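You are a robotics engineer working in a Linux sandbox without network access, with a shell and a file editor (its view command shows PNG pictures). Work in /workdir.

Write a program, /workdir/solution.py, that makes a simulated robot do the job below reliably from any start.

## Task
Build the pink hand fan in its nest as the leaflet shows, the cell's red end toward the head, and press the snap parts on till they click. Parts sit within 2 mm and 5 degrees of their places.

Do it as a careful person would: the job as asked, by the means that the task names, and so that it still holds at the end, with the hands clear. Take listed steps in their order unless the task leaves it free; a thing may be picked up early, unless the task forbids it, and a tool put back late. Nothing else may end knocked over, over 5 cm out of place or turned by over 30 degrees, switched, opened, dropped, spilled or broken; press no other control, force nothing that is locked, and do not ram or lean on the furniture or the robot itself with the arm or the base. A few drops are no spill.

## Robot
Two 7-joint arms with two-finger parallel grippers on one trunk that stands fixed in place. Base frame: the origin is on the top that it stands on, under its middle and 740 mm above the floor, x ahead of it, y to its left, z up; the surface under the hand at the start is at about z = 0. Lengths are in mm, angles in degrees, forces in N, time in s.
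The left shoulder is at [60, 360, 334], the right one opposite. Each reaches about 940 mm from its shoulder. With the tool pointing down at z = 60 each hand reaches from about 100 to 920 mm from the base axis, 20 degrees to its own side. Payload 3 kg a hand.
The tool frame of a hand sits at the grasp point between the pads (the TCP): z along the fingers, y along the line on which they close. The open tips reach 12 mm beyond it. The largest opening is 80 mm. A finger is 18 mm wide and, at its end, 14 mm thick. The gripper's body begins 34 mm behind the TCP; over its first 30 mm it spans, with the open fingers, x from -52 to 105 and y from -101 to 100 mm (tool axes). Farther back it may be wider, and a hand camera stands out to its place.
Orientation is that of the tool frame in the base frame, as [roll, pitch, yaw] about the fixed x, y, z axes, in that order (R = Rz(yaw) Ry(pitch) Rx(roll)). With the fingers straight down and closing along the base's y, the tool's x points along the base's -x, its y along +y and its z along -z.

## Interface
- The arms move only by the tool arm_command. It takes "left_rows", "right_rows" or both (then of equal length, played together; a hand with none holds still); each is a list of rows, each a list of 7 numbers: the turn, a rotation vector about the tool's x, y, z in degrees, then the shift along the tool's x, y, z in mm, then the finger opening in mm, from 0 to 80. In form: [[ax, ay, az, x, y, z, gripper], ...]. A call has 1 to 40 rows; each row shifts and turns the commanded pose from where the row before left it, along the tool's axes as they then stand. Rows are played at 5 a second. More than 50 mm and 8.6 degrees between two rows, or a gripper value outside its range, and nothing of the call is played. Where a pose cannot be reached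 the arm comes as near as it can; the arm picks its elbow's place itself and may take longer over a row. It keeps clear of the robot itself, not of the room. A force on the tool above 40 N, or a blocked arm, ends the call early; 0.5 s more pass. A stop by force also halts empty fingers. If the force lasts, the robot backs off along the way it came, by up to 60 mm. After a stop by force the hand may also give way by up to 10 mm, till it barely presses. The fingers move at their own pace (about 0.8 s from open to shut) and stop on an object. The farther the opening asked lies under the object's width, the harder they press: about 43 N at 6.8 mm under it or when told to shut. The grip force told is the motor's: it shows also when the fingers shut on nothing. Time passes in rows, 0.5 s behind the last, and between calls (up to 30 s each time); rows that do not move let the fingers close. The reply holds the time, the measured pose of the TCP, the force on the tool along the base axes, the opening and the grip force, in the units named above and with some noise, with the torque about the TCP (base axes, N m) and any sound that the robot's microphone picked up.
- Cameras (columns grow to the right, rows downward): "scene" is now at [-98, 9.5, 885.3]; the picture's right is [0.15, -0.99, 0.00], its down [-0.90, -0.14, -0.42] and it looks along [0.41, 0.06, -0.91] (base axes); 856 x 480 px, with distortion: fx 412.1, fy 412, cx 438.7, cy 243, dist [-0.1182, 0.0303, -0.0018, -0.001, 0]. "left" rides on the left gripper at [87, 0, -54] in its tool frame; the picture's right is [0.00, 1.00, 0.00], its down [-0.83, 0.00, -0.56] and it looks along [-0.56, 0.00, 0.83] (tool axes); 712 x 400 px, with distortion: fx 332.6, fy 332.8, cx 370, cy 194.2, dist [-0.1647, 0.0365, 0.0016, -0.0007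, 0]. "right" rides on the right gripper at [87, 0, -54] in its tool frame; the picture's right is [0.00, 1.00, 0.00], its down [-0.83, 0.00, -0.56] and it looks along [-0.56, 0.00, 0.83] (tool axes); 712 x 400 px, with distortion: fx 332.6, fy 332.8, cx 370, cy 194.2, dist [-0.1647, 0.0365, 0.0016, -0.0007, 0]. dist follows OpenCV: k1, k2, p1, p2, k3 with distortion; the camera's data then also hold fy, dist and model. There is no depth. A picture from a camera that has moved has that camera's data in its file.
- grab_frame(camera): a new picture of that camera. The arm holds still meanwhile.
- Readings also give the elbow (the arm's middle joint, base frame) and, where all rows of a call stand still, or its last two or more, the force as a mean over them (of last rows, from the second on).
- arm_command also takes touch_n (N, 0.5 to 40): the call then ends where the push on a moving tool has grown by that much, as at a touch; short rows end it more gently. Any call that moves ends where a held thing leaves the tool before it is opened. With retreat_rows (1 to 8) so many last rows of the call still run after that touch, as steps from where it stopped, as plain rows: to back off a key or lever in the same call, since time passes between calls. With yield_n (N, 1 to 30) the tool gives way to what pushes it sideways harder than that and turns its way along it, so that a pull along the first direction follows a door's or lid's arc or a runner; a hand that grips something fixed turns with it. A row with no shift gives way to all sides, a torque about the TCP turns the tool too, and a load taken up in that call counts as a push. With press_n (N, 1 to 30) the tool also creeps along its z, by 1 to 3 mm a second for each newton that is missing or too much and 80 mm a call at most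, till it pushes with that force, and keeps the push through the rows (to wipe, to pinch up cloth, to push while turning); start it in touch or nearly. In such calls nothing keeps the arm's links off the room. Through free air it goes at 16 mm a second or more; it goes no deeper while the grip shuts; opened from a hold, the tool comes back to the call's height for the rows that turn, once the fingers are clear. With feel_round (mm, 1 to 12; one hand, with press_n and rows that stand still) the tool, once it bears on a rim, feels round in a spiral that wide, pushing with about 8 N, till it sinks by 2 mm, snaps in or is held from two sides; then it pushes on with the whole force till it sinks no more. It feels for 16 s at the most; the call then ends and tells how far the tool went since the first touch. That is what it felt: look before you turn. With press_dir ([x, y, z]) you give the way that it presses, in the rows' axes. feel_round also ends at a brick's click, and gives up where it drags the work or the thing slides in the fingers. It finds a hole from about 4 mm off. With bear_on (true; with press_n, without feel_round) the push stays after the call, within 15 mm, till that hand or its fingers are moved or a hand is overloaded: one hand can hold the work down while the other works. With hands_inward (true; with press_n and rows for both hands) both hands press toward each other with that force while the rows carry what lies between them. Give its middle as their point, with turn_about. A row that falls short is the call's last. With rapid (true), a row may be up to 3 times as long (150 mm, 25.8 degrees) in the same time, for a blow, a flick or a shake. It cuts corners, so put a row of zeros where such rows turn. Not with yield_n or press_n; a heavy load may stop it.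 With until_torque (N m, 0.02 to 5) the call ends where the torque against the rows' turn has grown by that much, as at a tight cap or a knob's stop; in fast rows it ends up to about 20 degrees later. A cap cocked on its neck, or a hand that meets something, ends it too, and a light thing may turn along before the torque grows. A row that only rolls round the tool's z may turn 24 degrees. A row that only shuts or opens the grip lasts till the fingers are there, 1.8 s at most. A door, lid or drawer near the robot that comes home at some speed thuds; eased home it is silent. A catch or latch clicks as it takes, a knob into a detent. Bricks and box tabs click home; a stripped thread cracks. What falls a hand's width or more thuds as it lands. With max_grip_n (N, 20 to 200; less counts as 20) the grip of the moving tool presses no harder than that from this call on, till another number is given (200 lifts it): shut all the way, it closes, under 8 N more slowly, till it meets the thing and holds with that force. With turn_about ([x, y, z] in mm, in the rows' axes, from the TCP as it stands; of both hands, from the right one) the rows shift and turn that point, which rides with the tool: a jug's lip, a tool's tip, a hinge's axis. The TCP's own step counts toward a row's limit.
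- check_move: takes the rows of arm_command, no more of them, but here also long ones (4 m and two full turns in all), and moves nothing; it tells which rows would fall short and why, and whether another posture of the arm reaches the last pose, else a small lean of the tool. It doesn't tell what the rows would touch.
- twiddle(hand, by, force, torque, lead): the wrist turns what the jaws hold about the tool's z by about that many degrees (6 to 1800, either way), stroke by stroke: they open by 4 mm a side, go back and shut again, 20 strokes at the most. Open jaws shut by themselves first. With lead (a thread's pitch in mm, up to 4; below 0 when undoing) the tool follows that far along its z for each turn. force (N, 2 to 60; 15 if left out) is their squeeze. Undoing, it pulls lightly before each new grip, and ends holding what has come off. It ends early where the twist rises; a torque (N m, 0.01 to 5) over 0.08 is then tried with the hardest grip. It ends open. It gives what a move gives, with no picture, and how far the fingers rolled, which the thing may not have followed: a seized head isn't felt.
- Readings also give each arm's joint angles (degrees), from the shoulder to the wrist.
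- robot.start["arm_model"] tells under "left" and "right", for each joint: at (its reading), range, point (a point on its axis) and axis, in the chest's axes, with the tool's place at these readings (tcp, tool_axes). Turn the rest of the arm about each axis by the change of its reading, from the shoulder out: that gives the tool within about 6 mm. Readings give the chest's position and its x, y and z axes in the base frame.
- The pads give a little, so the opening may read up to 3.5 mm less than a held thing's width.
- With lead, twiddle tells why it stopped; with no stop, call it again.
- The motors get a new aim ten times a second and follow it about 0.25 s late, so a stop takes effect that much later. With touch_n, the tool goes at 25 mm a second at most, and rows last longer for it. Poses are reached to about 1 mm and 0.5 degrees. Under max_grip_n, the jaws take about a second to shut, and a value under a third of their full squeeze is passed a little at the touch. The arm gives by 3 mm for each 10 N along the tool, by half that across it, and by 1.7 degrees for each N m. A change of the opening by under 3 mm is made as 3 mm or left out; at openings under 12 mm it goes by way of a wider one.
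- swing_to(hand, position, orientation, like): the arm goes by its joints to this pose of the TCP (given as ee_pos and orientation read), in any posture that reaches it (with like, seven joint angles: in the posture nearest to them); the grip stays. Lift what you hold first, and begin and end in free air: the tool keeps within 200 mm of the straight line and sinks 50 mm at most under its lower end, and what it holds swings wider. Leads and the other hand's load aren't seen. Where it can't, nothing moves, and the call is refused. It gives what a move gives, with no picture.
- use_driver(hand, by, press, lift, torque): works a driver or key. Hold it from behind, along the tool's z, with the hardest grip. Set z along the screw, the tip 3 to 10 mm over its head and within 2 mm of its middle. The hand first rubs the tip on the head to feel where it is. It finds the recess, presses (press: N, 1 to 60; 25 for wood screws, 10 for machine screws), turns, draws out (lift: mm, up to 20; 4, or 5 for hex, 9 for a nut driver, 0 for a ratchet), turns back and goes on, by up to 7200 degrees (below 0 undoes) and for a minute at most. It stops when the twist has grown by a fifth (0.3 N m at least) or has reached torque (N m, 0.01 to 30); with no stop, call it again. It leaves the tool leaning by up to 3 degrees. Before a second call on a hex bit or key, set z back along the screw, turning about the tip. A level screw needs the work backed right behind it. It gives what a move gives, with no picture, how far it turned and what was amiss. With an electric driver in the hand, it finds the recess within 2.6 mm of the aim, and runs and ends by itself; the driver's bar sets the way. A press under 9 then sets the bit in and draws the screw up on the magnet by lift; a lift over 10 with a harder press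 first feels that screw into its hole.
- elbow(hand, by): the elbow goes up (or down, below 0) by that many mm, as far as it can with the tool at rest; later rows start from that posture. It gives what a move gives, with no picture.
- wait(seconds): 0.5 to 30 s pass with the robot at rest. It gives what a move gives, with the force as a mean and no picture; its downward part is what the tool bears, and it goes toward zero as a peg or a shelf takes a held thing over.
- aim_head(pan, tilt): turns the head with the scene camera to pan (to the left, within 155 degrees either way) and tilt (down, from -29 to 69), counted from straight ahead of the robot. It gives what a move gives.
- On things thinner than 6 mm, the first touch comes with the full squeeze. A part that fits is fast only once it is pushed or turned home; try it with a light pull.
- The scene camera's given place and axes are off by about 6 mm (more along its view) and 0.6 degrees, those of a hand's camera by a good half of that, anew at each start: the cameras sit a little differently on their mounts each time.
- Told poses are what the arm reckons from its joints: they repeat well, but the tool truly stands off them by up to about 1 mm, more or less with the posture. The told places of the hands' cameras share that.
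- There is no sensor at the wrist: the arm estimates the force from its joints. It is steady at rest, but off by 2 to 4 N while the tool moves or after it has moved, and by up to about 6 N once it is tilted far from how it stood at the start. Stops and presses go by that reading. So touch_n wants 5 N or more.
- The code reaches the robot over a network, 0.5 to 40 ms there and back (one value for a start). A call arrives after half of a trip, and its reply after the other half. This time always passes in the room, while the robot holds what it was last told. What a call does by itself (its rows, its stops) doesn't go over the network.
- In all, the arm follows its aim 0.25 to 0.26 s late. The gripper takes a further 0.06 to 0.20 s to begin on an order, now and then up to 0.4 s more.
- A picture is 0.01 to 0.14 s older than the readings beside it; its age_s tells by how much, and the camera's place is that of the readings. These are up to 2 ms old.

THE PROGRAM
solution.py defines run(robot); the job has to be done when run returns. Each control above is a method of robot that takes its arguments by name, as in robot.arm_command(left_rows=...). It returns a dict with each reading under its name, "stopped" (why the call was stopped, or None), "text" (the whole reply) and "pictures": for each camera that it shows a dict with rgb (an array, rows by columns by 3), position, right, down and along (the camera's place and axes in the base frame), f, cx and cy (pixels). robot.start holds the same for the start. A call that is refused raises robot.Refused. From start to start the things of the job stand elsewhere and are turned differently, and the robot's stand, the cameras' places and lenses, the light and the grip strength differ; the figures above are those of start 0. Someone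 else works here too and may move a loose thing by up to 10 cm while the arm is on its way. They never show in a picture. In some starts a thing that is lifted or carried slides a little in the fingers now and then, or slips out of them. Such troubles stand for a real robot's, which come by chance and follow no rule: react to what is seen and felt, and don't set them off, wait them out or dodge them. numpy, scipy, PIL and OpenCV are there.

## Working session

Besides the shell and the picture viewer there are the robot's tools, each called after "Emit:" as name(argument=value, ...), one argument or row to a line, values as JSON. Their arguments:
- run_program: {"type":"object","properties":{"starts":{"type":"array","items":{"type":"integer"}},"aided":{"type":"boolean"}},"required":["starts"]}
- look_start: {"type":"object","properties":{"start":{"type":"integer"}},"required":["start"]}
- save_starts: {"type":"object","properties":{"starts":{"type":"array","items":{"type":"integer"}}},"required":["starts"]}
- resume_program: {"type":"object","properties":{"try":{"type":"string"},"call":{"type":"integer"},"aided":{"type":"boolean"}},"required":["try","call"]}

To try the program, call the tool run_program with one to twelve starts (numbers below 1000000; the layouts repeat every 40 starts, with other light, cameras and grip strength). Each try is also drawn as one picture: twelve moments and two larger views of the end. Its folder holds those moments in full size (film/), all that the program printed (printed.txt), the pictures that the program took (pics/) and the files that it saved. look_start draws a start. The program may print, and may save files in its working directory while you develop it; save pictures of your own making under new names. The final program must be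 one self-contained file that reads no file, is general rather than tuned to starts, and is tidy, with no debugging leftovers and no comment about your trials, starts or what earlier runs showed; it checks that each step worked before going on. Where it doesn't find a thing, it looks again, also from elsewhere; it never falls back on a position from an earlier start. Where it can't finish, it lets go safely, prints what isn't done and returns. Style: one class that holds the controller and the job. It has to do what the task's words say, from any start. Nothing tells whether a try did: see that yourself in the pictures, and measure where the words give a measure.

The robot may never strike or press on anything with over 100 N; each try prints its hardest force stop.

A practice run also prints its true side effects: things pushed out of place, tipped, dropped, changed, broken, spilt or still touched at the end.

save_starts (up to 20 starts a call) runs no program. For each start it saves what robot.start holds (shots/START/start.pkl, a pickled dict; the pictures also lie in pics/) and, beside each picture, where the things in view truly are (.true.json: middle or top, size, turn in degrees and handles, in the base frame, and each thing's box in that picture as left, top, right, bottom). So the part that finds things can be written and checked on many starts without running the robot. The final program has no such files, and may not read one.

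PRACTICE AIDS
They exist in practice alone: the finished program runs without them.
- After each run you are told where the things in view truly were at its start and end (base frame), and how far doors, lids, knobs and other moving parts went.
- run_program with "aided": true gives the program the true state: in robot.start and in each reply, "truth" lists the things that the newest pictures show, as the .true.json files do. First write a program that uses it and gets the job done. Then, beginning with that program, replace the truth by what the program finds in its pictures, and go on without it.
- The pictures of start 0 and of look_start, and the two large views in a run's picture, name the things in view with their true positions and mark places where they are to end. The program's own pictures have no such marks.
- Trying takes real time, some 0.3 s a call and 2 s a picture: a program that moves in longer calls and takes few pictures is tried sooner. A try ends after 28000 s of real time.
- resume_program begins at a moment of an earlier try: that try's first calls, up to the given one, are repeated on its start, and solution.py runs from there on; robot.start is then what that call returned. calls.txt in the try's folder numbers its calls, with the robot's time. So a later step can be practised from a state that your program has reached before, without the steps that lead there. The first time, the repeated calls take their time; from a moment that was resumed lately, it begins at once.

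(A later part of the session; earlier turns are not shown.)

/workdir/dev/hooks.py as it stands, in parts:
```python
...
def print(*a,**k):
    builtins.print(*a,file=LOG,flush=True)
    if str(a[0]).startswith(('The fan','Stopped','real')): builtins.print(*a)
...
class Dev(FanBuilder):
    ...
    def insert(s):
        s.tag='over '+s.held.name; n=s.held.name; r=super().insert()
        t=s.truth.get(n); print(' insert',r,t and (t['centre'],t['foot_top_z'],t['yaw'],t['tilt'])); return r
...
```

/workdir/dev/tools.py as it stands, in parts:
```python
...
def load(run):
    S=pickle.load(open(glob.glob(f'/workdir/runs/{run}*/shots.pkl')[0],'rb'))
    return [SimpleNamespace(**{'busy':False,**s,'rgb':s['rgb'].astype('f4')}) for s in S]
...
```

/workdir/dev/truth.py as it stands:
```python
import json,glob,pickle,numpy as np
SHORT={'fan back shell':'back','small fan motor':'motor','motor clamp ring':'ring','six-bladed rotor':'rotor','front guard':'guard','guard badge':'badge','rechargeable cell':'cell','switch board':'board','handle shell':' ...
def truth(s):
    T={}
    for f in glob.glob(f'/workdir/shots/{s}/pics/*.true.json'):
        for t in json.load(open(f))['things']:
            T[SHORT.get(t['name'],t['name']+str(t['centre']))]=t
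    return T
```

```bash
cd /workdir/dev/src; cat 80_job*
```

```text
class FanBuilder(FanBuilder):  #JOIN
    # ------------------------------------------------------------ taking and setting down

    def seat_plan(self, side, name, in_hand):
        """The easiest way for an arm to hold a part over its seat: cost, posture and the part's yaw there."""
        bodies, in_tool, options = self.obstacles(name), np.r_[HAND_BALLS, finger_balls(PARTS[name].main.width)], []
        for yaw in PARTS[name].turns:
            goal = self.nest @ self.fan @ PARTS[name].seat @ shift(yaw=yaw) @ inv(in_hand)
            posture, cost = self.posture_for(side, [shift(z=HOVER) @ goal, goal], bodies, in_tool)
            options.append((cost + 0.3 * abs(wrapped(yaw_of(goal @ DOWN) - yaw_of(self.nest))), posture, yaw))
        return min(options, key=lambda option: option[0])

    def plain_grips(self, name):
        """Grips square to a part, from which it can go straight to its seat."""
        main = PARTS[name].main
        for yaw in main.yaws:
            tool = self.places[name] @ main_grip(name, yaw)
            if clearance(placed(tool, HAND_BALLS[:, :3]), HAND_BALLS[:, 3], COLUMNS).min() > 2:
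                yield SimpleNamespace(tool=tool, width=main.width, odd=0, plain=True, drawn=None)

    def leaning_grips(self, name):
        """Grips for a part in a tight spot. A steep one, or one with little of the part between the pads, only draws it out."""
        pose, part, asides = self.places[name], PARTS[name], np.arange(0, 9.1, 0.5)
        outward = min((pose[:3, 3] - SHOULDER[side] for side in SIDES), key=norm)
        heading = np.degrees(np.arctan2(outward[1], outward[0])) if part.round else yaw_of(pose)
        for way, pitch, roll in product(part.spare, (0, 12, -12, 22, -22, 28, -28, 33, -33, 42, 48), (0, 10, -10)):
            sines = np.abs(np.sin(np.radians([pitch, roll])))
            tips, top = placed(pose, [(way.x, 0, way.tips), (way.x, 0, way.top)])
            tips[2] += sines @ (8, way.width / 2 + 20)
            for yaw, skew in product(way.yaws, (0, 10, -10) if abs(pitch) > 25 else (0,)):
                tool = shift(*tips, heading + yaw + skew) @ DOWN @ turn(1, pitch) @ turn(0, roll) @ shift(z=-TIP)
                back = -np.sign(pitch) * unit(tool[:3, 0] * (1, 1, 0))
                centres = placed(tool, HAND_BALLS[:, :3]) + asides[:, None, None] * back
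                allowed = asides[clearance(centres, HAND_BALLS[:, 3], COLUMNS).min(1) > 0.8]
                if not len(allowed):
                    continue
                tool = shift(*allowed[0] * back) @ tool
                depth = TIP - placed(inv(tool), top)[2] - sines[1] * way.width / 2
                odd = (3 * tilt_of(inv(pose) @ tool @ DOWN) + 2 * abs(roll) + 3 * abs(skew) + abs(way.x - part.main.x) + 10 * allowed[0]
                       + 30 * max(0, 4.5 - depth) + 80 * (way.width != part.main.width))
                draws = pitch and pose[2, 3] < 2 and (depth < 2.5 or allowed[0] > 5 or pitch > 40)
                if depth > (0.5 if draws else 2.5):
                    drawn = shift(*20 * back + (0, 0, 0.5)) @ tool if draws else None
                    yield SimpleNamespace(tool=tool, width=way.width, odd=odd, plain=False, drawn=drawn)

    def clear_grips(self, name, grips):
        """Those of some grips that keep clear of other things, each with the fingers' opening, easiest first."""
        point, clear = self.places[name][None, :3, 3], []
        others = [body for body in self.obstacles(name) if clearance(point, 300.0, [body])[0] < 0]
        for grip, slack in product(grips, (15, 9)):
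            hand = np.r_[HAND_BALLS, finger_balls(grip.width + slack)]
            poses = [grip.tool, grip.tool @ shift(z=-20)] + [grip.drawn] * (grip.drawn is not None)
            path = np.array([placed(pose, hand[:, :3]) for pose in poses])
            gap = np.minimum(self.gaps(path, hand[:, 3], others), path[..., 2] - hand[:, 3] + 10 * (hand[:, 2] > -20))
            gap = (gap - 2 * (hand[:, 2] < -20)).min()
            if gap > 1:
                clear.append(SimpleNamespace(**vars(grip), opening=grip.width + slack, hover=grip.tool @ shift(z=-HOVER),
                                             hand=hand, cost=grip.odd + 10 * max(0, 8 - gap) + 2 * (15 - slack)))
        return sorted(clear, key=lambda grip: grip.cost)

    def is_barred(self, side, tool):
        """Whether a grip like this one has failed before."""
        return any(side == other and norm(tool - bad) < 6 and tilt_of(inv(bad) @ tool) < 4
                   and abs(yaw_of(inv(bad) @ tool)) < 10 for other, bad in self.barred)

    def choose_grip(self, name, for_seat, leaning=True):
        """The best clear and reachable way to take a part, or None."""
        pose, part, onward, options = self.places[name], PARTS[name], {}, []
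        upright = tilt_of(pose) < 3 and pose[2, 3] < 2
        for grips in (self.plain_grips(name), self.leaning_grips(name) if leaning else ()):
            for grip in self.clear_grips(name, grips):
                least = min(onward.values(), default=0) if grip.plain else 400
                if options and grip.cost + least * for_seat > min(option.cost for option in options):
                    break
                for side in (side for side in self.nest_for if not self.is_barred(side, grip.tool)):
                    posture, effort = self.posture_for(side, [grip.hover, grip.tool], self.obstacles(), grip.hand)
                    if posture is None:
                        continue
                    option = SimpleNamespace(**vars(grip), side=side, posture=posture, part=pose)
                    if part.round and name not in TURNS:
                        option.part = pose @ shift(yaw=yaw_of(inv(pose) @ grip.tool @ DOWN))
                    way = side, grip.plain, part.round or (inv(grip.tool) @ pose)[0, 0] > 0
                    if way not in onward:
                        direct = for_seat and grip.plain and upright
                        onward[way] = min(400, self.seat_plan(side, name, inv(grip.tool) @ option.part)[0]) if direct else 400
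                    stretch = max(0, norm((grip.tool[:3, 3] - SHOULDER[side])[:2]) - 620)
                    option.direct = onward[way] < 400
                    option.cost += effort + 0.5 * stretch + onward[way] * for_seat
                    options.append(option)
            if options and min(option.cost for option in options) < 250 + 400 * for_seat:
                break
        return min(options, key=lambda option: option.cost, default=None)

    def look_down_on(self, name):
        """A view of a part from well above, with whichever hand gets there."""
        point = self.places[name][:3, 3]
        for distance in (200, 280):
            for side in sorted(self.nest_for, key=lambda side: abs(norm((point - SHOULDER[side])[:2]) - 450)):
                view = self.view_from(side, point, distance, range(0, 360, 45))
                if view:
                    return view
        return None

    def hover_over(self, name, for_seat):
        """Finds a part, measures it from close by and returns the grip over which a hand then stands, or None."""
        view, sure, blocked = None, False, 0
        for _ in range(14):
            if name not in self.places and not self.search(name):
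                return None
            grip = self.choose_grip(name, for_seat)
            there = grip is not None and view is not None and self.stands_over(grip)
            if grip is None or (there and not sure):
                blocked += grip is None
                view = self.look_down_on(name) if blocked < 4 else None
                if view is None and grip is None:
                    return None
            else:
                self.set_fingers(grip.side, grip.opening)
                if there and self.can_glide(grip.side, grip.tool):
                    grip.view = view
                    return grip
                if there or not (self.take_turn(grip.side) and self.travel(grip.side, grip.posture)):
                    self.barred.append((grip.side, grip.tool))
                    continue
                view = self.snap(grip.side)
            sure = view is not None and self.examine(view, name)
        return None

    def stands_over(self, grip):
        way = inv(self.tool(grip.side)) @ grip.hover
        return (norm(way[:3, 3]) < 15 and norm(turn_vector(way)) < 20
                and np.abs(self.joints(grip.side) - grip.posture).max() < 30)

    def note_loose(self):
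        """Enters the part that leaves the hand as lying below it."""
        pose = self.tool(self.held.side) @ self.held.pose
        self.places[self.held.name] = shift(*pose[:2, 3], 0, yaw_of(pose))
        self.held = None

    def holds(self):
        """Whether the fingers still stand at the held part's width."""
        if self.held and abs(self.state[self.held.side + "_grip_width"] - self.held.width + 1) > 4:
            self.note_loose()
        return self.held is not None

    def take(self, name, grip):
        """Goes down on a part, grips and lifts it, and tells whether it is in the hand."""
        side = grip.side
        if all(self.glide(side, grip.tool @ shift(z=-rise), 5, touch_n=8) for rise in (32, 6)):
            self.glide(side, grip.tool, 2, touch_n=8)
        if norm(self.tool(side)[:3, 3] - grip.tool[:3, 3]) < 3:
            self.set_fingers(side, 0)
            in_hand = inv(self.tool(side)) @ grip.part
            in_hand[1, 3] -= placed(in_hand, placed(inv(grip.part) @ grip.tool, (0, 0, TIP)))[1]
            self.held = SimpleNamespace(side=side, name=name, pose=in_hand, width=grip.width)
        if not self.holds():
            self.set_fingers(side, grip.opening)
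            self.barred.append((side, grip.tool))
        elif grip.drawn is not None:
            self.glide(side, grip.drawn, 3, touch_n=8)
            self.note_loose()
            self.set_fingers(side, grip.opening)
        else:
            del self.places[name]
            if grip.direct:
                self.measure_grip(grip, self.snap(side))
        for goal in (self.tool(side) @ shift(z=-30), grip.hover):
            self.glide(side, goal, 10)
        return self.holds()

    def measure_grip(self, grip, view):
        """Measures how a part sits in the fingers, from the views of it before and after they shut."""
        held, tool = self.held, self.tool(grip.side)
        before, after, stood = inv(grip.view.pose) @ tool, inv(view.pose) @ tool, inv(tool) @ grip.part

        def poses_for(numbers):
            x, y, z, yaw, y_before, yaw_before = numbers
            return [before @ shift(x, y_before, z, yaw_before) @ stood, after @ shift(x, y, z, yaw) @ held.pose]

        turning = 0.6 if held.name in TURNS else 0.01
        numbers, share, _ = fit_edges([grip.view, view], MODELS[held.name], poses_for,
                                      [1.5, 0.3, 0.8, turning, 0.5, turning], (8, 5, 3, 2.5))
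        if share > 0.55:
            held.pose = shift(*numbers[:4]) @ held.pose
        held.view, held.gripped = view, held.pose

    def follow_slide(self, view):
        """Finds how the held part has slid between the pads since it was gripped; False if that can't be told."""
        held, camera = self.held, inv(self.mount[self.held.side])
        model, best, scores = posed(camera @ held.gripped, MODELS[held.name]), np.zeros(3), []
        for reach, step in ((0, 1), ((9, 12, 0), 0.6), ((1.5, 1.5, 6), 0.75), ((0.5, 0.5, 1), 0.25)):
            tries = best + list(product(*(np.arange(-far, far + 0.01, step) for far in np.broadcast_to(reach, 3))))
            slides = [shift(x, 0, z + TIP - 4) @ turn(1, pitch) @ shift(z=4 - TIP) for x, z, pitch in tries]
            merit = follow(held.view, view, model, camera @ slides @ inv(camera)) - np.abs(tries) @ (0.012, 0.004, 0.01)
            best, slide = tries[merit.argmax()], slides[merit.argmax()]
            scores.append(merit.max())
        slid = scores[-1] > scores[0] + 0.07
        held.pose = slide @ held.gripped if slid else held.gripped
        return scores[-1] > 0.3 and not (slid and (abs(best[0]) > 4 or abs(best[2]) > 3))

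    def lower(self, side, goal, overshoot, shy=np.eye(4)):
        """Lowers the hand toward a pose and a little beyond until it touches; returns how far above the pose it is."""
        self.glide(side, shy @ shift(z=35) @ goal)
        for pose, step in ((shy @ shift(z=21), 4), (shift(z=17), 2), (shift(z=11), 3), (shift(z=-overshoot), 1.5)):
            if not self.glide(side, pose @ goal, step, touch_n=7):
                break
        return self.tool(side)[2, 3] - goal[2, 3]

    def let_go(self, side, slack=9):
        """Opens the fingers a little and draws the hand up."""
        self.set_fingers(side, self.state[side + "_grip_width"] + slack)
        self.held = None
        self.glide(side, shift(z=HOVER) @ self.tool(side), 12)

    def is_handy(self, name, places):
        """Whether, with the loose things at these places, a part can go straight to its seat when its turn comes."""
        now = self.built, self.places
        self.built, self.places = list(PARTS)[:list(PARTS).index(name)], places
        grip = self.choose_grip(name, True, leaning=False)
        self.built, self.places = now
        return grip is not None and grip.direct and grip.cost < 450

    def free_spots(self):
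        """Postures and tool poses that stand the held part on the mat, first those from which it is handy."""
        side, name, main = self.held.side, self.held.name, PARTS[self.held.name].main
        bodies, in_tool = self.obstacles() + COLUMNS, self.tool_balls(side)
        spots = placed(self.nest, [(x, y, 0) for x in range(-300, 100, 25) for y in range(-500, 401, 25)])
        spots = spots[self.gaps(spots + (0, 0, 5), 35.0, bodies) > 0]
        awkward = {arm: 2 * np.maximum(np.abs(norm((spots - SHOULDER[arm])[:, :2], axis=1) - 480) - 140, 0) for arm in SIDES}
        onward = [awkward[arm] + min(400, self.seat_plan(arm, name, inv(main_grip(name, yaw)))[0])
                  for arm in self.nest_for for yaw in main.yaws[:2]]
        cramped = np.maximum(240 - cdist(spots[:, :2], [(0, 0), *(SHOULDER[arm][:2] for arm in SIDES)]).min(1), 0)
        cost = 0.2 * norm(spots - self.tool(side)[:3, 3], axis=1) + np.min(onward, 0) + awkward[side] / 2 + 2 * cramped
        hand = np.r_[HAND_BALLS + (0, 0, 0, 8), finger_balls(main.width + 16) + (0, 0, 0, 14)]
        ground = balls(range(-180, 71, 10), range(-60, 61, 10), (3,), 10)
        around = np.r_[ground[clearance(ground[:, :3], 7.0, MODELS[name]) < 0],
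                       np.c_[placed(main_grip(name, 0), hand[:, :3]), hand[:, 3]]]
        order, unhandy = np.argsort(cost), []
        for first in range(0, len(order), 8):
            options = []
            for i, yaw in product(order[first:first + 8], yaw_of(self.nest) + np.arange(0, 360, 45)):
                pose = shift(*spots[i], yaw) @ shift(-main.x)
                if self.gaps(placed(pose, around[:, :3]), around[:, 3], bodies).min() > 0:
                    goal = pose @ inv(self.held.pose)
                    posture, effort = self.posture_for(side, [shift(z=HOVER) @ goal, goal], bodies, in_tool)
                    options += [(cost[i] + effort, pose, posture, goal)] * (posture is not None)
            for _, pose, posture, goal in sorted(options, key=lambda option: option[0])[:5]:
                if len(unhandy) < 40 and self.is_handy(name, {**self.places, name: pose}):
                    yield posture, goal
                else:
                    unhandy.append((posture, goal))
        yield from unhandy

    def put_aside(self):
        """Stands the held part on a free spot of the mat; False if it is lost on the way."""
        side, name = self.held.side, self.held.name
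        for posture, goal in islice(self.free_spots(), 12):
            arrived = self.travel(side, posture)
            if not self.holds():
                return False
            if arrived and self.can_glide(side, goal):
                self.lower(side, goal, 8)
                kept = self.holds()
                if kept:
                    self.note_loose()
                self.let_go(side, 14)
                return kept
        raise RuntimeError(f"there is no room to set the {name} down")

    # ------------------------------------------------------------ fitting the parts

    def fit_fan(self, view):
        """The pose of the back shell, which has some play in the nest, or of its place there, as a hand's view shows it."""
        fan = [body for name in self.built for body in posed(PARTS[name].seat, MODELS[name])]
        covers, nest = [solid(body.corners) for body in fan], self.nest_for[view.camera]
        fit = fit_pose([view], NEST + posed(self.fan, covers), nest, [1.2, 1.2, 0.6, 0.02, 0.02, 0.2], (8, 5, 3, 2.5))
        nest = fit.pose if fit.share > 0.6 and fit.count > 40 else nest
        if fan:
            shell = len(MODELS["back shell"])
            blocks = posed(shift(z=-PLATE), [solid(body.corners) for body in NEST])
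            fit = fit_pose([view], blocks + fan[:shell] + covers[shell:], nest @ shift(z=PLATE),
                           [0.5, 0.8, 0.02, 0.01, 0.01, 0.4], (4, 2.5, 2.5))
            self.fan = inv(nest) @ fit.pose if fit.share > 0.6 else shift(z=PLATE)
        return nest @ self.fan

    def press(self, side, limit, lowest, rest):
        """Pushes down, harder by steps, until it clicks, the push reaches a limit or the tool sinks to a height."""
        for _ in range(16):
            self.call("arm_command", **{side + "_rows": [[0, 0, 0, 0, 0, 1.2, self.opening[side]]]})
            if self.clicked or self.force(side)[2] - rest > limit or self.tool(side)[2, 3] < lowest:
                break
        slack = max(0.0, self.force(side)[2] - rest) / 3.2
        self.call("arm_command", **{side + "_rows": [[0, 0, 0, 0, 0, -slack, self.opening[side]]]})

    def seat(self, yaw, feel):
        """Measures the held part and its seat from above and lowers the one into the other.

        Returns the tool's pose for the seated part, or None with the hand raised again.
        """
        side, name, part = self.held.side, self.held.name, PARTS[self.held.name]
        above, view = self.tool(side), self.snap(side)
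        if not self.holds() or not self.follow_slide(view):
            return None
        view.covers = view.covers + posed(inv(self.mount[side]) @ self.held.pose, MODELS[name])
        fan = self.fit_fan(view)
        goal = fan @ part.seat @ shift(yaw=yaw) @ inv(self.held.pose)
        if not self.can_glide(side, goal):
            return None
        height = self.lower(side, goal, 3, shift(*-part.shy * fan[:3, 0]))
        if feel and part.snaps + 2 < height < part.snaps + 10 and self.holds():
            self.call("arm_command", **{side + "_rows": [[0] * 7] * 3}, press_n=8, feel_round=3)
            height = self.tool(side)[2, 3] - goal[2, 3]
        if height < part.snaps + 2 and self.holds():
            return goal
        self.glide(side, shift(z=20) @ self.tool(side), 5)
        self.glide(side, above, 10)
        return None

    def insert(self):
        """Brings the held part to its seat, presses it home and lets go of it. Tells whether that worked."""
        side, name, part = self.held.side, self.held.name, PARTS[self.held.name]
        _, posture, yaw = self.seat_plan(side, name, self.held.pose)
        if posture is None or not self.travel(side, posture):
            return False
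        self.clicked, rest, goal = False, self.force(side)[2], None
        for feel in (False, False, True):
            if goal is None and self.holds():
                goal = self.seat(yaw, feel)
        if goal is None:
            return False
        seated = goal @ self.held.pose
        self.press(side, 28 if part.snaps else 15, goal[2, 3] - 1.5, rest)
        self.let_go(side)
        if part.snaps and not self.clicked:
            top = pose_of(placed(seated, (0, 0, part.thumb[0] + TIP)), goal[:3, :3])
            self.set_fingers(side, part.thumb[1])
            self.lower(side, top, 1)
            self.press(side, 33, top[2, 3] - 3, rest)
            proud = self.tool(side)[2, 3] - top[2, 3]
            self.glide(side, shift(z=HOVER) @ goal, 12)
            if not self.clicked and abs(proud) > 1:
                self.places[name] = shift(z=max(proud, 0)) @ seated
                return False
        self.built.append(name)
        return True

    def move_aside(self, name, only_if_askew=False):
        """Moves a part to a free spot of the mat and tells whether it now lies there."""
        for _ in range(5):
            grip = self.hover_over(name, False)
            if grip is None:
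                return False
            if only_if_askew and tilt_of(grip.part) < 3 and grip.part[2, 3] < 2:
                return True
            if self.take(name, grip) and self.put_aside():
                return True
        return False

    def clear_the_way(self):
        """Moves the parts aside that lie on the nest, on or against other things, or too near the fan to come."""
        for name, part in PARTS.items():
            if name not in self.places:
                continue
            corners = np.concatenate([body.corners for body in posed(self.places[name], MODELS[name])]) * (1, 1, 0)
            gap = clearance(corners, 0.0, posed(self.nest @ shift(z=-5), NEST[:1])).min()
            if gap < 39 and name != "back shell" and not self.is_handy(name, {name: self.places[name]}):
                self.move_aside(name)
            elif part.rides or gap < -4:
                self.move_aside(name, only_if_askew=True)

    def install(self, name):
        """Takes a part and fits it, over again where something goes amiss."""
        moved = {name, "cell rest"}
        for _ in range(9):
            grip = self.hover_over(name, True)
            if grip is None:
                apart = {other: norm((pose - self.places.get(name, np.inf))[:2, 3]) for other, pose in self.places.items()}
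                neighbour = min(set(apart) - moved, key=apart.get, default=None)
                if neighbour is None or apart[neighbour] > 150:
                    raise RuntimeError(f"the {name} was not found or can't be reached")
                moved.add(neighbour)
                self.move_aside(neighbour)
            elif self.take(name, grip) and grip.direct and self.insert():
                return
            if self.holds():
                self.put_aside()
        raise RuntimeError(f"the {name} would not go into its place")

    def build(self):
        """Does the whole job, and says what is left where it can't."""
        try:
            self.get_bearings()
            for side in SIDES:
                self.calibrate(side)
            self.survey()
            self.clear_the_way()
            for name in PARTS:
                self.install(name)
            print("The fan is built.")
        except (RuntimeError, self.robot.Refused) as trouble:
            print(f"Stopped: {trouble}. Not fitted: {', '.join(name for name in PARTS if name not in self.built)}.")
        if self.holds():
            self.set_down()
        for side in SIDES:
            self.park(side)

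    def set_down(self):
        """Lets go of the held part on a free spot or, failing that, on whatever lies below the hand."""
        try:
            self.put_aside()
        except (RuntimeError, self.robot.Refused):
            side = self.held.side
            self.glide(side, shift(z=-150) @ self.tool(side), 4, touch_n=7)
            self.let_go(side)


def run(robot):
    FanBuilder(robot).build()
```

```bash
cd /workdir; ls runs/022_start50 runs/022_start50/pics | head -60; head -40 runs/022_start50/log.txt; head -20 runs/022_start50/calls.txt; cat dev/lib.py dev/tools.py dev/t_plan.py dev/tl
```

```text
runs/022_start50:
calls.txt
film
film.png
log.txt
pics
printed.txt
shots.pkl
solution.py

runs/022_start50/pics:
000_left.json
000_left.png
000_right.json
000_right.png
000_scene.json
000_scene.png
032_right.json
032_right.png
036_right.json
036_right.png
043_right.json
043_right.png
047_right.json
047_right.png
050_right.json
050_right.png
054_right.json
054_right.png
058_scene.json
058_scene.png
059_scene.json
059_scene.png
  swing left [258.  57. 163.] [ 89. -15. -36. 162. -17.  31.  99.] [-45.  -3.  23. -21.   3.  26. -42.] stopped (left hand): the force on the tool passed its limit at 61 N (the readings are from after the stop); the commanded pose is now the measured one
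  STOP 3 swing_to stopped (left hand): the force on the tool passed its limit at 61 N (the readings are from after the stop); the commanded pose is now the measured one
  swing left [251.  84. 163.] [ 96. -23. -47. 166. -31.  35.  77.] [-47.   4.  32. -24.  15.  23. -18.] stopped (left hand): the force on the tool passed its limit at 55 N (the readings are from after the stop); the commanded pose is now the measured one
  STOP 4 swing_to stopped (left hand): the force on the tool passed its limit at 55 N (the readings are from after the stop); the commanded pose is now the measured one
  swing left [258. 110. 163.] [102. -35. -62. 167. -49.  43.  55.] [-49.  14.  43. -23.  30.  15.   6.] stopped (left hand): the force on the tool passed its limit at 46 N (the readings are from after the stop); the commanded pose is now the measured one
  STOP 5 swing_to stopped (left hand): the force on the tool passed its limit at 46 N (the readings are from after the stop); the commanded pose is now the measured one
  swing left [370.  89.  92.] [ 42.   7.  -1. 154.   0.  19. -49.] [ 11. -27. -17. -12. -19.  41. 105.] stopped (left hand): the force on the tool passed its limit at 49 N (the readings are from after the stop); the commanded pose is now the measured one
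  STOP 6 swing_to stopped (left hand): the force on the tool passed its limit at 49 N (the readings are from after the stop); the commanded pose is now the measured one
  swing left [365.  86.  92.] [ 45.   7.  -3. 154.   1.  19.  11.] [  7. -26. -14. -13. -19.  41.  44.] stopped (left hand): the force on the tool passed its limit at 52 N (the readings are from after the stop); the commanded pose is now the measured one
  STOP 7 swing_to stopped (left hand): the force on the tool passed its limit at 52 N (the readings are from after the stop); the commanded pose is now the measured one
  swing left [367.  88.  92.] [ 43.   7.  -2. 154.   1.  19. -19.] [  9. -26. -16. -13. -19.  42.  72.] stopped (left hand): the force on the tool passed its limit at 49 N (the readings are from after the stop); the commanded pose is now the measured one
  STOP 8 swing_to stopped (left hand): the force on the tool passed its limit at 49 N (the readings are from after the stop); the commanded pose is now the measured one
  swing left [230.  89.  92.] [128. -11. -81. 168. -39.  18.  -5.] [-72.  -7.  61. -28.  21.  44.  57.] stopped (left hand): the force on the tool passed its limit at 65 N (the readings are from after the stop); the commanded pose is now the measured one
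  STOP 9 swing_to stopped (left hand): the force on the tool passed its limit at 65 N (the readings are from after the stop); the commanded pose is now the measured one
  swing left [227.  89.  92.] [129. -12. -82. 168. -42.  18.  27.] [-72.  -6.  62. -28.  22.  43.  25.] stopped (left hand): the force on the tool passed its limit at 47 N (the readings are from after the stop); the commanded pose is now the measured one
  STOP 10 swing_to stopped (left hand): the force on the tool passed its limit at 47 N (the readings are from after the stop); the commanded pose is now the measured one
  swing left [233.  89.  92.] [128. -10. -81. 168. -37.  17. -37.] [-70.  -8.  60. -28.  17.  45.  86.] stopped (left hand): the force on the tool passed its limit at 46 N (the readings are from after the stop); the commanded pose is now the measured one
  STOP 11 swing_to stopped (left hand): the force on the tool passed its limit at 46 N (the readings are from after the stop); the commanded pose is now the measured one
  swing left [230.  78.  92.] [ 131.   -8.  -80.  167.  -29.   16. -191.] [-32.  -5.  26. -12.   3.  22. 105.] stopped (left hand): the force on the tool passed its limit at 41 N (the readings are from after the stop); the commanded pose is now the measured one
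  STOP 12 swing_to stopped (left hand): the force on the tool passed its limit at 41 N (the readings are from after the stop); the commanded pose is now the measured one
  swing left [233.  79.  92.] [ 132.   -8.  -82.  167.  -30.   16. -161.] [-27.  -5.  23. -11.   3.  19.  61.] stopped (left hand): the force on the tool passed its limit at 55 N (the readings are from after the stop); the commanded pose is now the measured one
  STOP 13 swing_to stopped (left hand): the force on the tool passed its limit at 55 N (the readings are from after the stop); the commanded pose is now the measured one
  REFUSED swing_to left [227.  79.  92.] [99, -21, -52, 154, -29, 44, -98] [137, -27, -94, 163, -64, 30, -197] it found no way there; nothing
  swing left [287.  69. 149.] [ 118.  -24.  -73.  159.  -47.   37. -147.] [-13.   1.  14.  -3.  11.   1.  34.] stopped (left hand): the force on the tool passed its limit at 53 N (the readings are from after the stop); the commanded pose is now the measured one
  STOP 15 swing_to stopped (left hand): the force on the tool passed its limit at 53 N (the readings are from after the stop); the commanded pose is now the measured one
  swing left [365.  81.  92.] [ 41.   8.   2. 154.  -1.  19.  73.] [ 29. -10. -29.   1. -10.   5. -50.] stopped (left hand): the force on the tool passed its limit at 45 N (the readings are from after the stop); the commanded pose is now the measured one
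  STOP 16 swing_to stopped (left hand): the force on the tool passed its limit at 45 N (the readings are from after the stop); the commanded pose is now the measured one
  swing left [367.  79.  92.] [ 41.   8.   2. 153.  -1.  19. 103.] [ 27.  -9. -27.  -1. -10.   7. -54.] stopped (left hand): the force on the tool passed its limit at 61 N (the readings are from after the stop); the commanded pose is now the measured one
  STOP 17 swing_to stopped (left hand): the force on the tool passed its limit at 61 N (the readings are from after the stop); the commanded pose is now the measured one
  swing left [370.  78.  92.] [104.  17. -55. 151.  35.  24. 107.] [-36. -17.  31.   0. -42.   4. -49.] stopped (left hand): the force on the tool passed its limit at 51 N (the readings are from after the stop); the commanded pose is now the measured one
  STOP 18 swing_to stopped (left hand): the force on the tool passed its limit at 51 N (the readings are from after the stop); the commanded pose is now the measured one
  swing left [284.  84. 105.] [  51.   -2.   -0.  164.   -0.   18. -129.] [ 16.  -1. -22. -10.  -5.  10. 128.] stopped (left hand): the force on the tool passed its limit at 47 N (the readings are from after the stop); the commanded pose is now the measured one
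  STOP 19 swing_to stopped (left hand): the force on the tool passed its limit at 47 N (the readings are from after the stop); the commanded pose is now the measured one
  swing left [282.  77. 105.] [  71.   -1.  -20.  163.   -2.   18. -157.] [ -4.  -4.  -1.  -7.  -8.   9. 116.] stopped (left hand): the force on the tool passed its limit at 48 N (the readings are from after the stop); the commanded pose is now the measured one
  STOP 20 swing_to stopped (left hand): the force on the tool passed its limit at 48 N (the readings are from after the stop); the commanded pose is now the measured one
  swing left [282.  91. 105.] [ 71.  -3. -22. 165.  -4.  17. -97.] [-4. -4.  1. -7. -6.  8. 42.] stopped (left hand): the force on the tool passed its limit at 55 N (the readings are from after the stop); the commanded pose is now the measured one
  STOP 21 swing_to stopped (left hand): the force on the tool passed its limit at 55 N (the readings are from after the stop); the commanded pose is now the measured one
calib left [ 88.4   -0.59 -53.5  -26.81 -26.78  87.  ] None [1. 1. 1.] 37.6
  swing right [230.  89.  92.] [  61.   15.    8.  141.   -5.   24. -197.] [-3.  2. -0. -7.  1. 12. 60.] stopped (right hand): the force on the tool passed its limit at 66 N (the readings are from after the stop); the commanded pose is now the measured one
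  STOP 29 swing_to stopped (right hand): the force on the tool passed its limit at 66 N (the readings are from after the stop); the commanded pose is now the measured one
1 4.9 s swing_to
2 6.8 s swing_to
3 7.8 s swing_to
4 8.9 s swing_to
5 10.0 s swing_to
6 11.3 s swing_to
7 12.3 s swing_to
8 13.5 s swing_to
9 14.6 s swing_to
10 15.7 s swing_to
11 16.9 s swing_to
12 20.9 s swing_to
13 22.3 s swing_to
14 23.3 s swing_to
15 24.8 s swing_to
16 28.7 s swing_to
17 30.3 s swing_to
18 31.5 s swing_to
19 34.0 s swing_to
20 36.2 s swing_to
import glob,pickle,json,sys,time
for _f in sorted(glob.glob('/workdir/dev/src/*.py')): exec(compile(open(_f).read(),_f,'exec'))
exec(open('/workdir/dev/tools.py').read())
from truth import *
np.set_printoptions(suppress=True,linewidth=200,precision=2)
def show(im,gain=1.0): return np.clip(im[...,::-1]*gain,0,255).astype('u1').copy()
def overlay(view,model,pose,size=400,reach=2.5,gain=1.0,pad=12):
    pc=inv(view.pose)@pose; point,pix,nrm,w=find_edges(view,model,pc,reach); q=project(view,placed(pc,point))
    if not len(q): return np.zeros((size,size,3),'u1')
    c=(q.max(0)+q.min(0))/2; r=(q.max(0)-q.min(0)).max()/2+pad; sc=size/(2*r)
    M=np.array([[-sc,0,size/2+sc*c[0]],[0,-sc,size/2+sc*c[1]]])
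    im=cv2.warpAffine(show(view.rgb,gain),M,(size,size),flags=cv2.INTER_CUBIC)
    f=lambda u:tuple(int(round(v)) for v in M@[u[0],u[1],1])
    for a,b,k in zip(q,pix,w):
        if k>0: cv2.line(im,f(a),f(b),(0,0,255),1)
        cv2.circle(im,f(a),1,(255,255,0) if k>.3 else (255,0,255),-1)
    return im
def sheet(ims,n,path='/workdir/pics/a.png'):
    ims=list(ims)+[0*ims[0]]*(-len(ims)%n); cv2.imwrite(path,np.vstack([np.hstack(ims[i:i+n]) for i in range(0,len(ims),n)]))
def six(T): return np.r_[T[:3,3],turn_vector(T)]
def startview(s,cam='scene',gain=1.3):
    d=pickle.load(open(f'/workdir/shots/{s}/start.pkl','rb')); p=d['pictures'][cam]
    R=Rotation.from_matrix(np.array([p['right'],p['down'],p['along']]).T).as_matrix()
    v=SimpleNamespace(camera=cam,pose=pose_of(p['position'],R),rgb=p['rgb'].astype('f4')*gain,focal=np.array([p['f'],p['fy']]),centre=np.array([p['cx'],p['cy']]),dist=p['dist'],covers=[],busy=False)
    if cam!='scene': v.covers=posed(inv(v.pose)@pose_of(d[cam+'_ee_pos'],Rotation.from_euler('xyz',d[cam+'_orientation'],degrees=True).as_matrix()),finger_bodies(80))
    return v
def upright(im): return np.ascontiguousarray(im[::-1,::-1])
NM={'back shell':'back','motor':'motor','clamp ring':'ring','rotor':'rotor','front guard':'guard','badge':'badge','cell':'cell','switch board':'board','handle shell':'handle','push button':'button','cell rest':'rest'}
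CX={'back shell':-60,'switch board':-4}
def load(run):
    S=pickle.load(open(glob.glob(f'/workdir/runs/{run}*/shots.pkl')[0],'rb'))
    return [SimpleNamespace(**{'busy':False,**s,'rgb':s['rgb'].astype('f4')}) for s in S]
def load_rigid(run):
    S=load(run)
    for side in SIDES:
        V=[v for v in S if v.camera==side]
        if len(V)<3: continue
        off=np.mean([(v.pose@inv(v.mount))[:3,3]-placed(v.tool,(86.6,0,-53.6)) for v in V],0)*(1,1,0)
        M=[inv(v.tool)@shift(*-off)@v.pose@inv(v.mount) for v in V]
        m=pose_of(np.mean([k[:3,3] for k in M],0),Rotation.from_matrix([k[:3,:3] for k in M]).mean().as_matrix())
        for v in V:
            v.pose=v.tool@m@v.mount; v.off=off; v.covers=posed(inv(v.pose)@v.tool,finger_bodies(v.w))
    return S
import sys; sys.path.insert(0,'/workdir/dev')
from lib import *
N=pickle.load(open('/workdir/dev/nests.pkl','rb'))
def mock(s):
    d=pickle.load(open(f'/workdir/shots/{s}/start.pkl','rb')); b=FanBuilder(SimpleNamespace(start=d)); T=truth(s)
    n,plate=N[s]; b.gains['scene']=200/plate; v=b.view_of('scene',d['pictures']['scene'])
    b.nest=shift(*n[:2,3],0,yaw_of(n)); b.find_room(v)
    for side in SIDES:
        b.state[side+'_joint angles']=PARKED
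        if norm((placed(b.nest,(-60,0,0))-SHOULDER[side])[:2])<780 or ALL: b.nest_for[side]=b.nest
    for k,t in T.items():
        if 'unfinished' in k: b.room=b.room+[prism(oblong(-73,73,-26,26),0,68,pose=shift(*t['centre'][:2],0,t['yaw']+90))]
    for k in NM:
        if NM[k] in T:
            t=T[NM[k]]; b.places[k]=shift(*t['centre'][:2],(t['centre'][2]-9 if k=='cell' else t['foot_top_z'][0]) if k in('cell','switch board') and t['foot_top_z'][0]>=3 else 0,t['yaw']+90)@shift(-CX.get(k,0))
    return b
ALL=False
if __name__=='__main__':
  for s in map(int,sys.argv[1:]):
    b=mock(s); o=[]; t=time.time()
    for k in ['cell','switch board']:
        if k in b.places and b.places[k][2,3]>2:
            g=b.choose_grip(k,False); o.append(f'[{NM[k]} up:'+('NONE' if g is None else f'{g.side[0]}{g.cost:.0f}')+']'); del b.places[k]
    for k in PARTS:
        if k in b.places:
            g=b.choose_grip(k,True); del b.places[k]
            if g is None: o.append(NM[k]+':NONE')
            elif not g.direct or g.cost>250 : o.append(f'{NM[k]}:{g.side[0]}{"" if g.direct else "A"}{g.cost:.0f},t{tilt_of(g.tool@DOWN):.0f}{"D" if g.drawn is not None else ""}'+(',ends' if g.width==65 else ''))
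        b.built.append(k)
    print(s,''.join(x[0] for x in b.nest_for),' '.join(o),round(time.time()-t),flush=True)
#!/bin/bash
# tl RUN START PATTERN [N]: log from the first line matching PATTERN
awk -v p="$3" 'f||$0~p{f=1;print}' /workdir/runs/$1_start$2/log.txt | cut -c1-${5:-170} | head -${4:-40}
```

```bash
cd /workdir; cat > dev/t_leaf.py <<'E'
import sys; sys.path.insert(0,'/workdir/dev')
from lib import *
import json
class R: pass
def from_pics(run):
    j=json.load(open(f'/workdir/runs/{run}/pics/000_scene.json')); return j
print(from_pics('022_start50'))
E
python dev/t_leaf.py; cat dev/truth.py; ls shots | tr '\n' ' '
```

```text
{'position': [-94.1, 8.3, 888.5], 'right': [0.125, -0.9922, 0.0], 'down': [-0.8803, -0.1109, -0.4613], 'along': [0.4577, 0.0577, -0.8873], 'f': 426.8, 'cx': 438.7, 'cy': 243.0, 'fy': 426.8, 'dist': [-0.1182, 0.0303, -0.0018, -0.001, 0], 'model': 'radial', 'age_s': 0.026}
import json,glob,pickle,numpy as np
SHORT={'fan back shell':'back','small fan motor':'motor','motor clamp ring':'ring','six-bladed rotor':'rotor','front guard':'guard','guard badge':'badge','rechargeable cell':'cell','switch board':'board','handle shell':'handle','push button':'button','hand fan leaflet':'leaflet','cell rest':'rest'}
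def truth(s):
    T={}
    for f in glob.glob(f'/workdir/shots/{s}/pics/*.true.json'):
        for t in json.load(open(f))['things']:
            T[SHORT.get(t['name'],t['name']+str(t['centre']))]=t
    return T
0 1 10 11 12 13 14 15 16 17 18 19 2 20 21 22 23 24 25 26 27 28 29 3 30 31 32 33 34 35 36 37 38 39 4 5 6 7 8 9 
```

View /workdir/runs/022_start50/pics/000_scene.png

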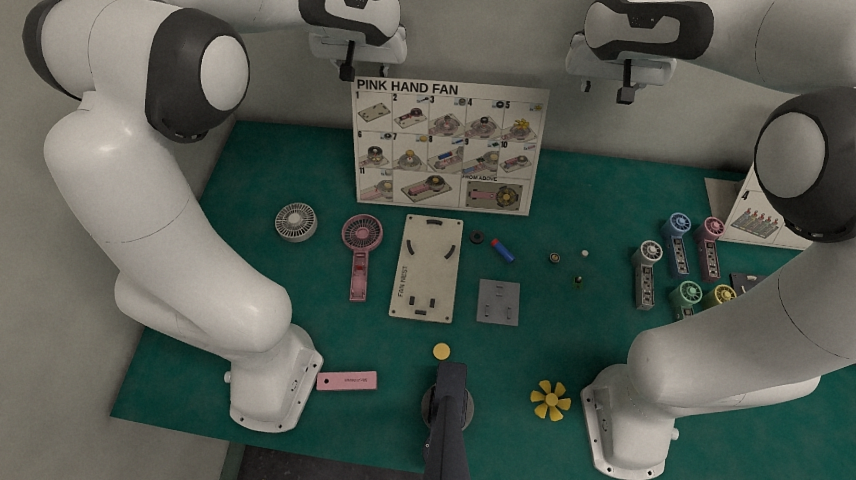

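Emit:
save_starts(
  starts=[41,50,55,56,57,58,59,60,61,62,63,64,65,66,67,68,69,70,71,72],
)

```text
shots/41: start.pkl, pics/000_scene.true.json, pics/000_right.true.json, pics/000_left.true.json
shots/50: start.pkl, pics/000_scene.true.json, pics/000_right.true.json, pics/000_left.true.json
shots/55: start.pkl, pics/000_scene.true.json, pics/000_right.true.json, pics/000_left.true.json
shots/56: start.pkl, pics/000_scene.true.json, pics/000_right.true.json, pics/000_left.true.json
shots/57: start.pkl, pics/000_scene.true.json, pics/000_right.true.json, pics/000_left.true.json
shots/58: start.pkl, pics/000_scene.true.json, pics/000_right.true.json, pics/000_left.true.json
shots/59: start.pkl, pics/000_scene.true.json, pics/000_right.true.json, pics/000_left.true.json
shots/60: start.pkl, pics/000_scene.true.json, pics/000_right.true.json, pics/000_left.true.json
shots/61: start.pkl, pics/000_scene.true.json, pics/000_right.true.json, pics/000_left.true.json
shots/62: start.pkl, pics/000_scene.true.json, pics/000_right.true.json, pics/000_left.true.json
shots/63: start.pkl, pics/000_scene.true.json, pics/000_right.true.json, pics/000_left.true.json
shots/64: start.pkl, pics/000_scene.true.json, pics/000_right.true.json, pics/000_left.true.json
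shots/65: start.pkl, pics/000_scene.true.json, pics/000_right.true.json, pics/000_left.true.json
shots/66: start.pkl, pics/000_scene.true.json, pics/000_right.true.json, pics/000_left.true.json
shots/67: start.pkl, pics/000_scene.true.json, pics/000_right.true.json, pics/000_left.true.json
shots/68: start.pkl, pics/000_scene.true.json, pics/000_right.true.json, pics/000_left.true.json
shots/69: start.pkl, pics/000_scene.true.json, pics/000_right.true.json, pics/000_left.true.json
shots/70: start.pkl, pics/000_scene.true.json, pics/000_right.true.json, pics/000_left.true.json
shots/71: start.pkl, pics/000_scene.true.json, pics/000_right.true.json, pics/000_left.true.json
shots/72: start.pkl, pics/000_scene.true.json, pics/000_right.true.json, pics/000_left.true.json
```

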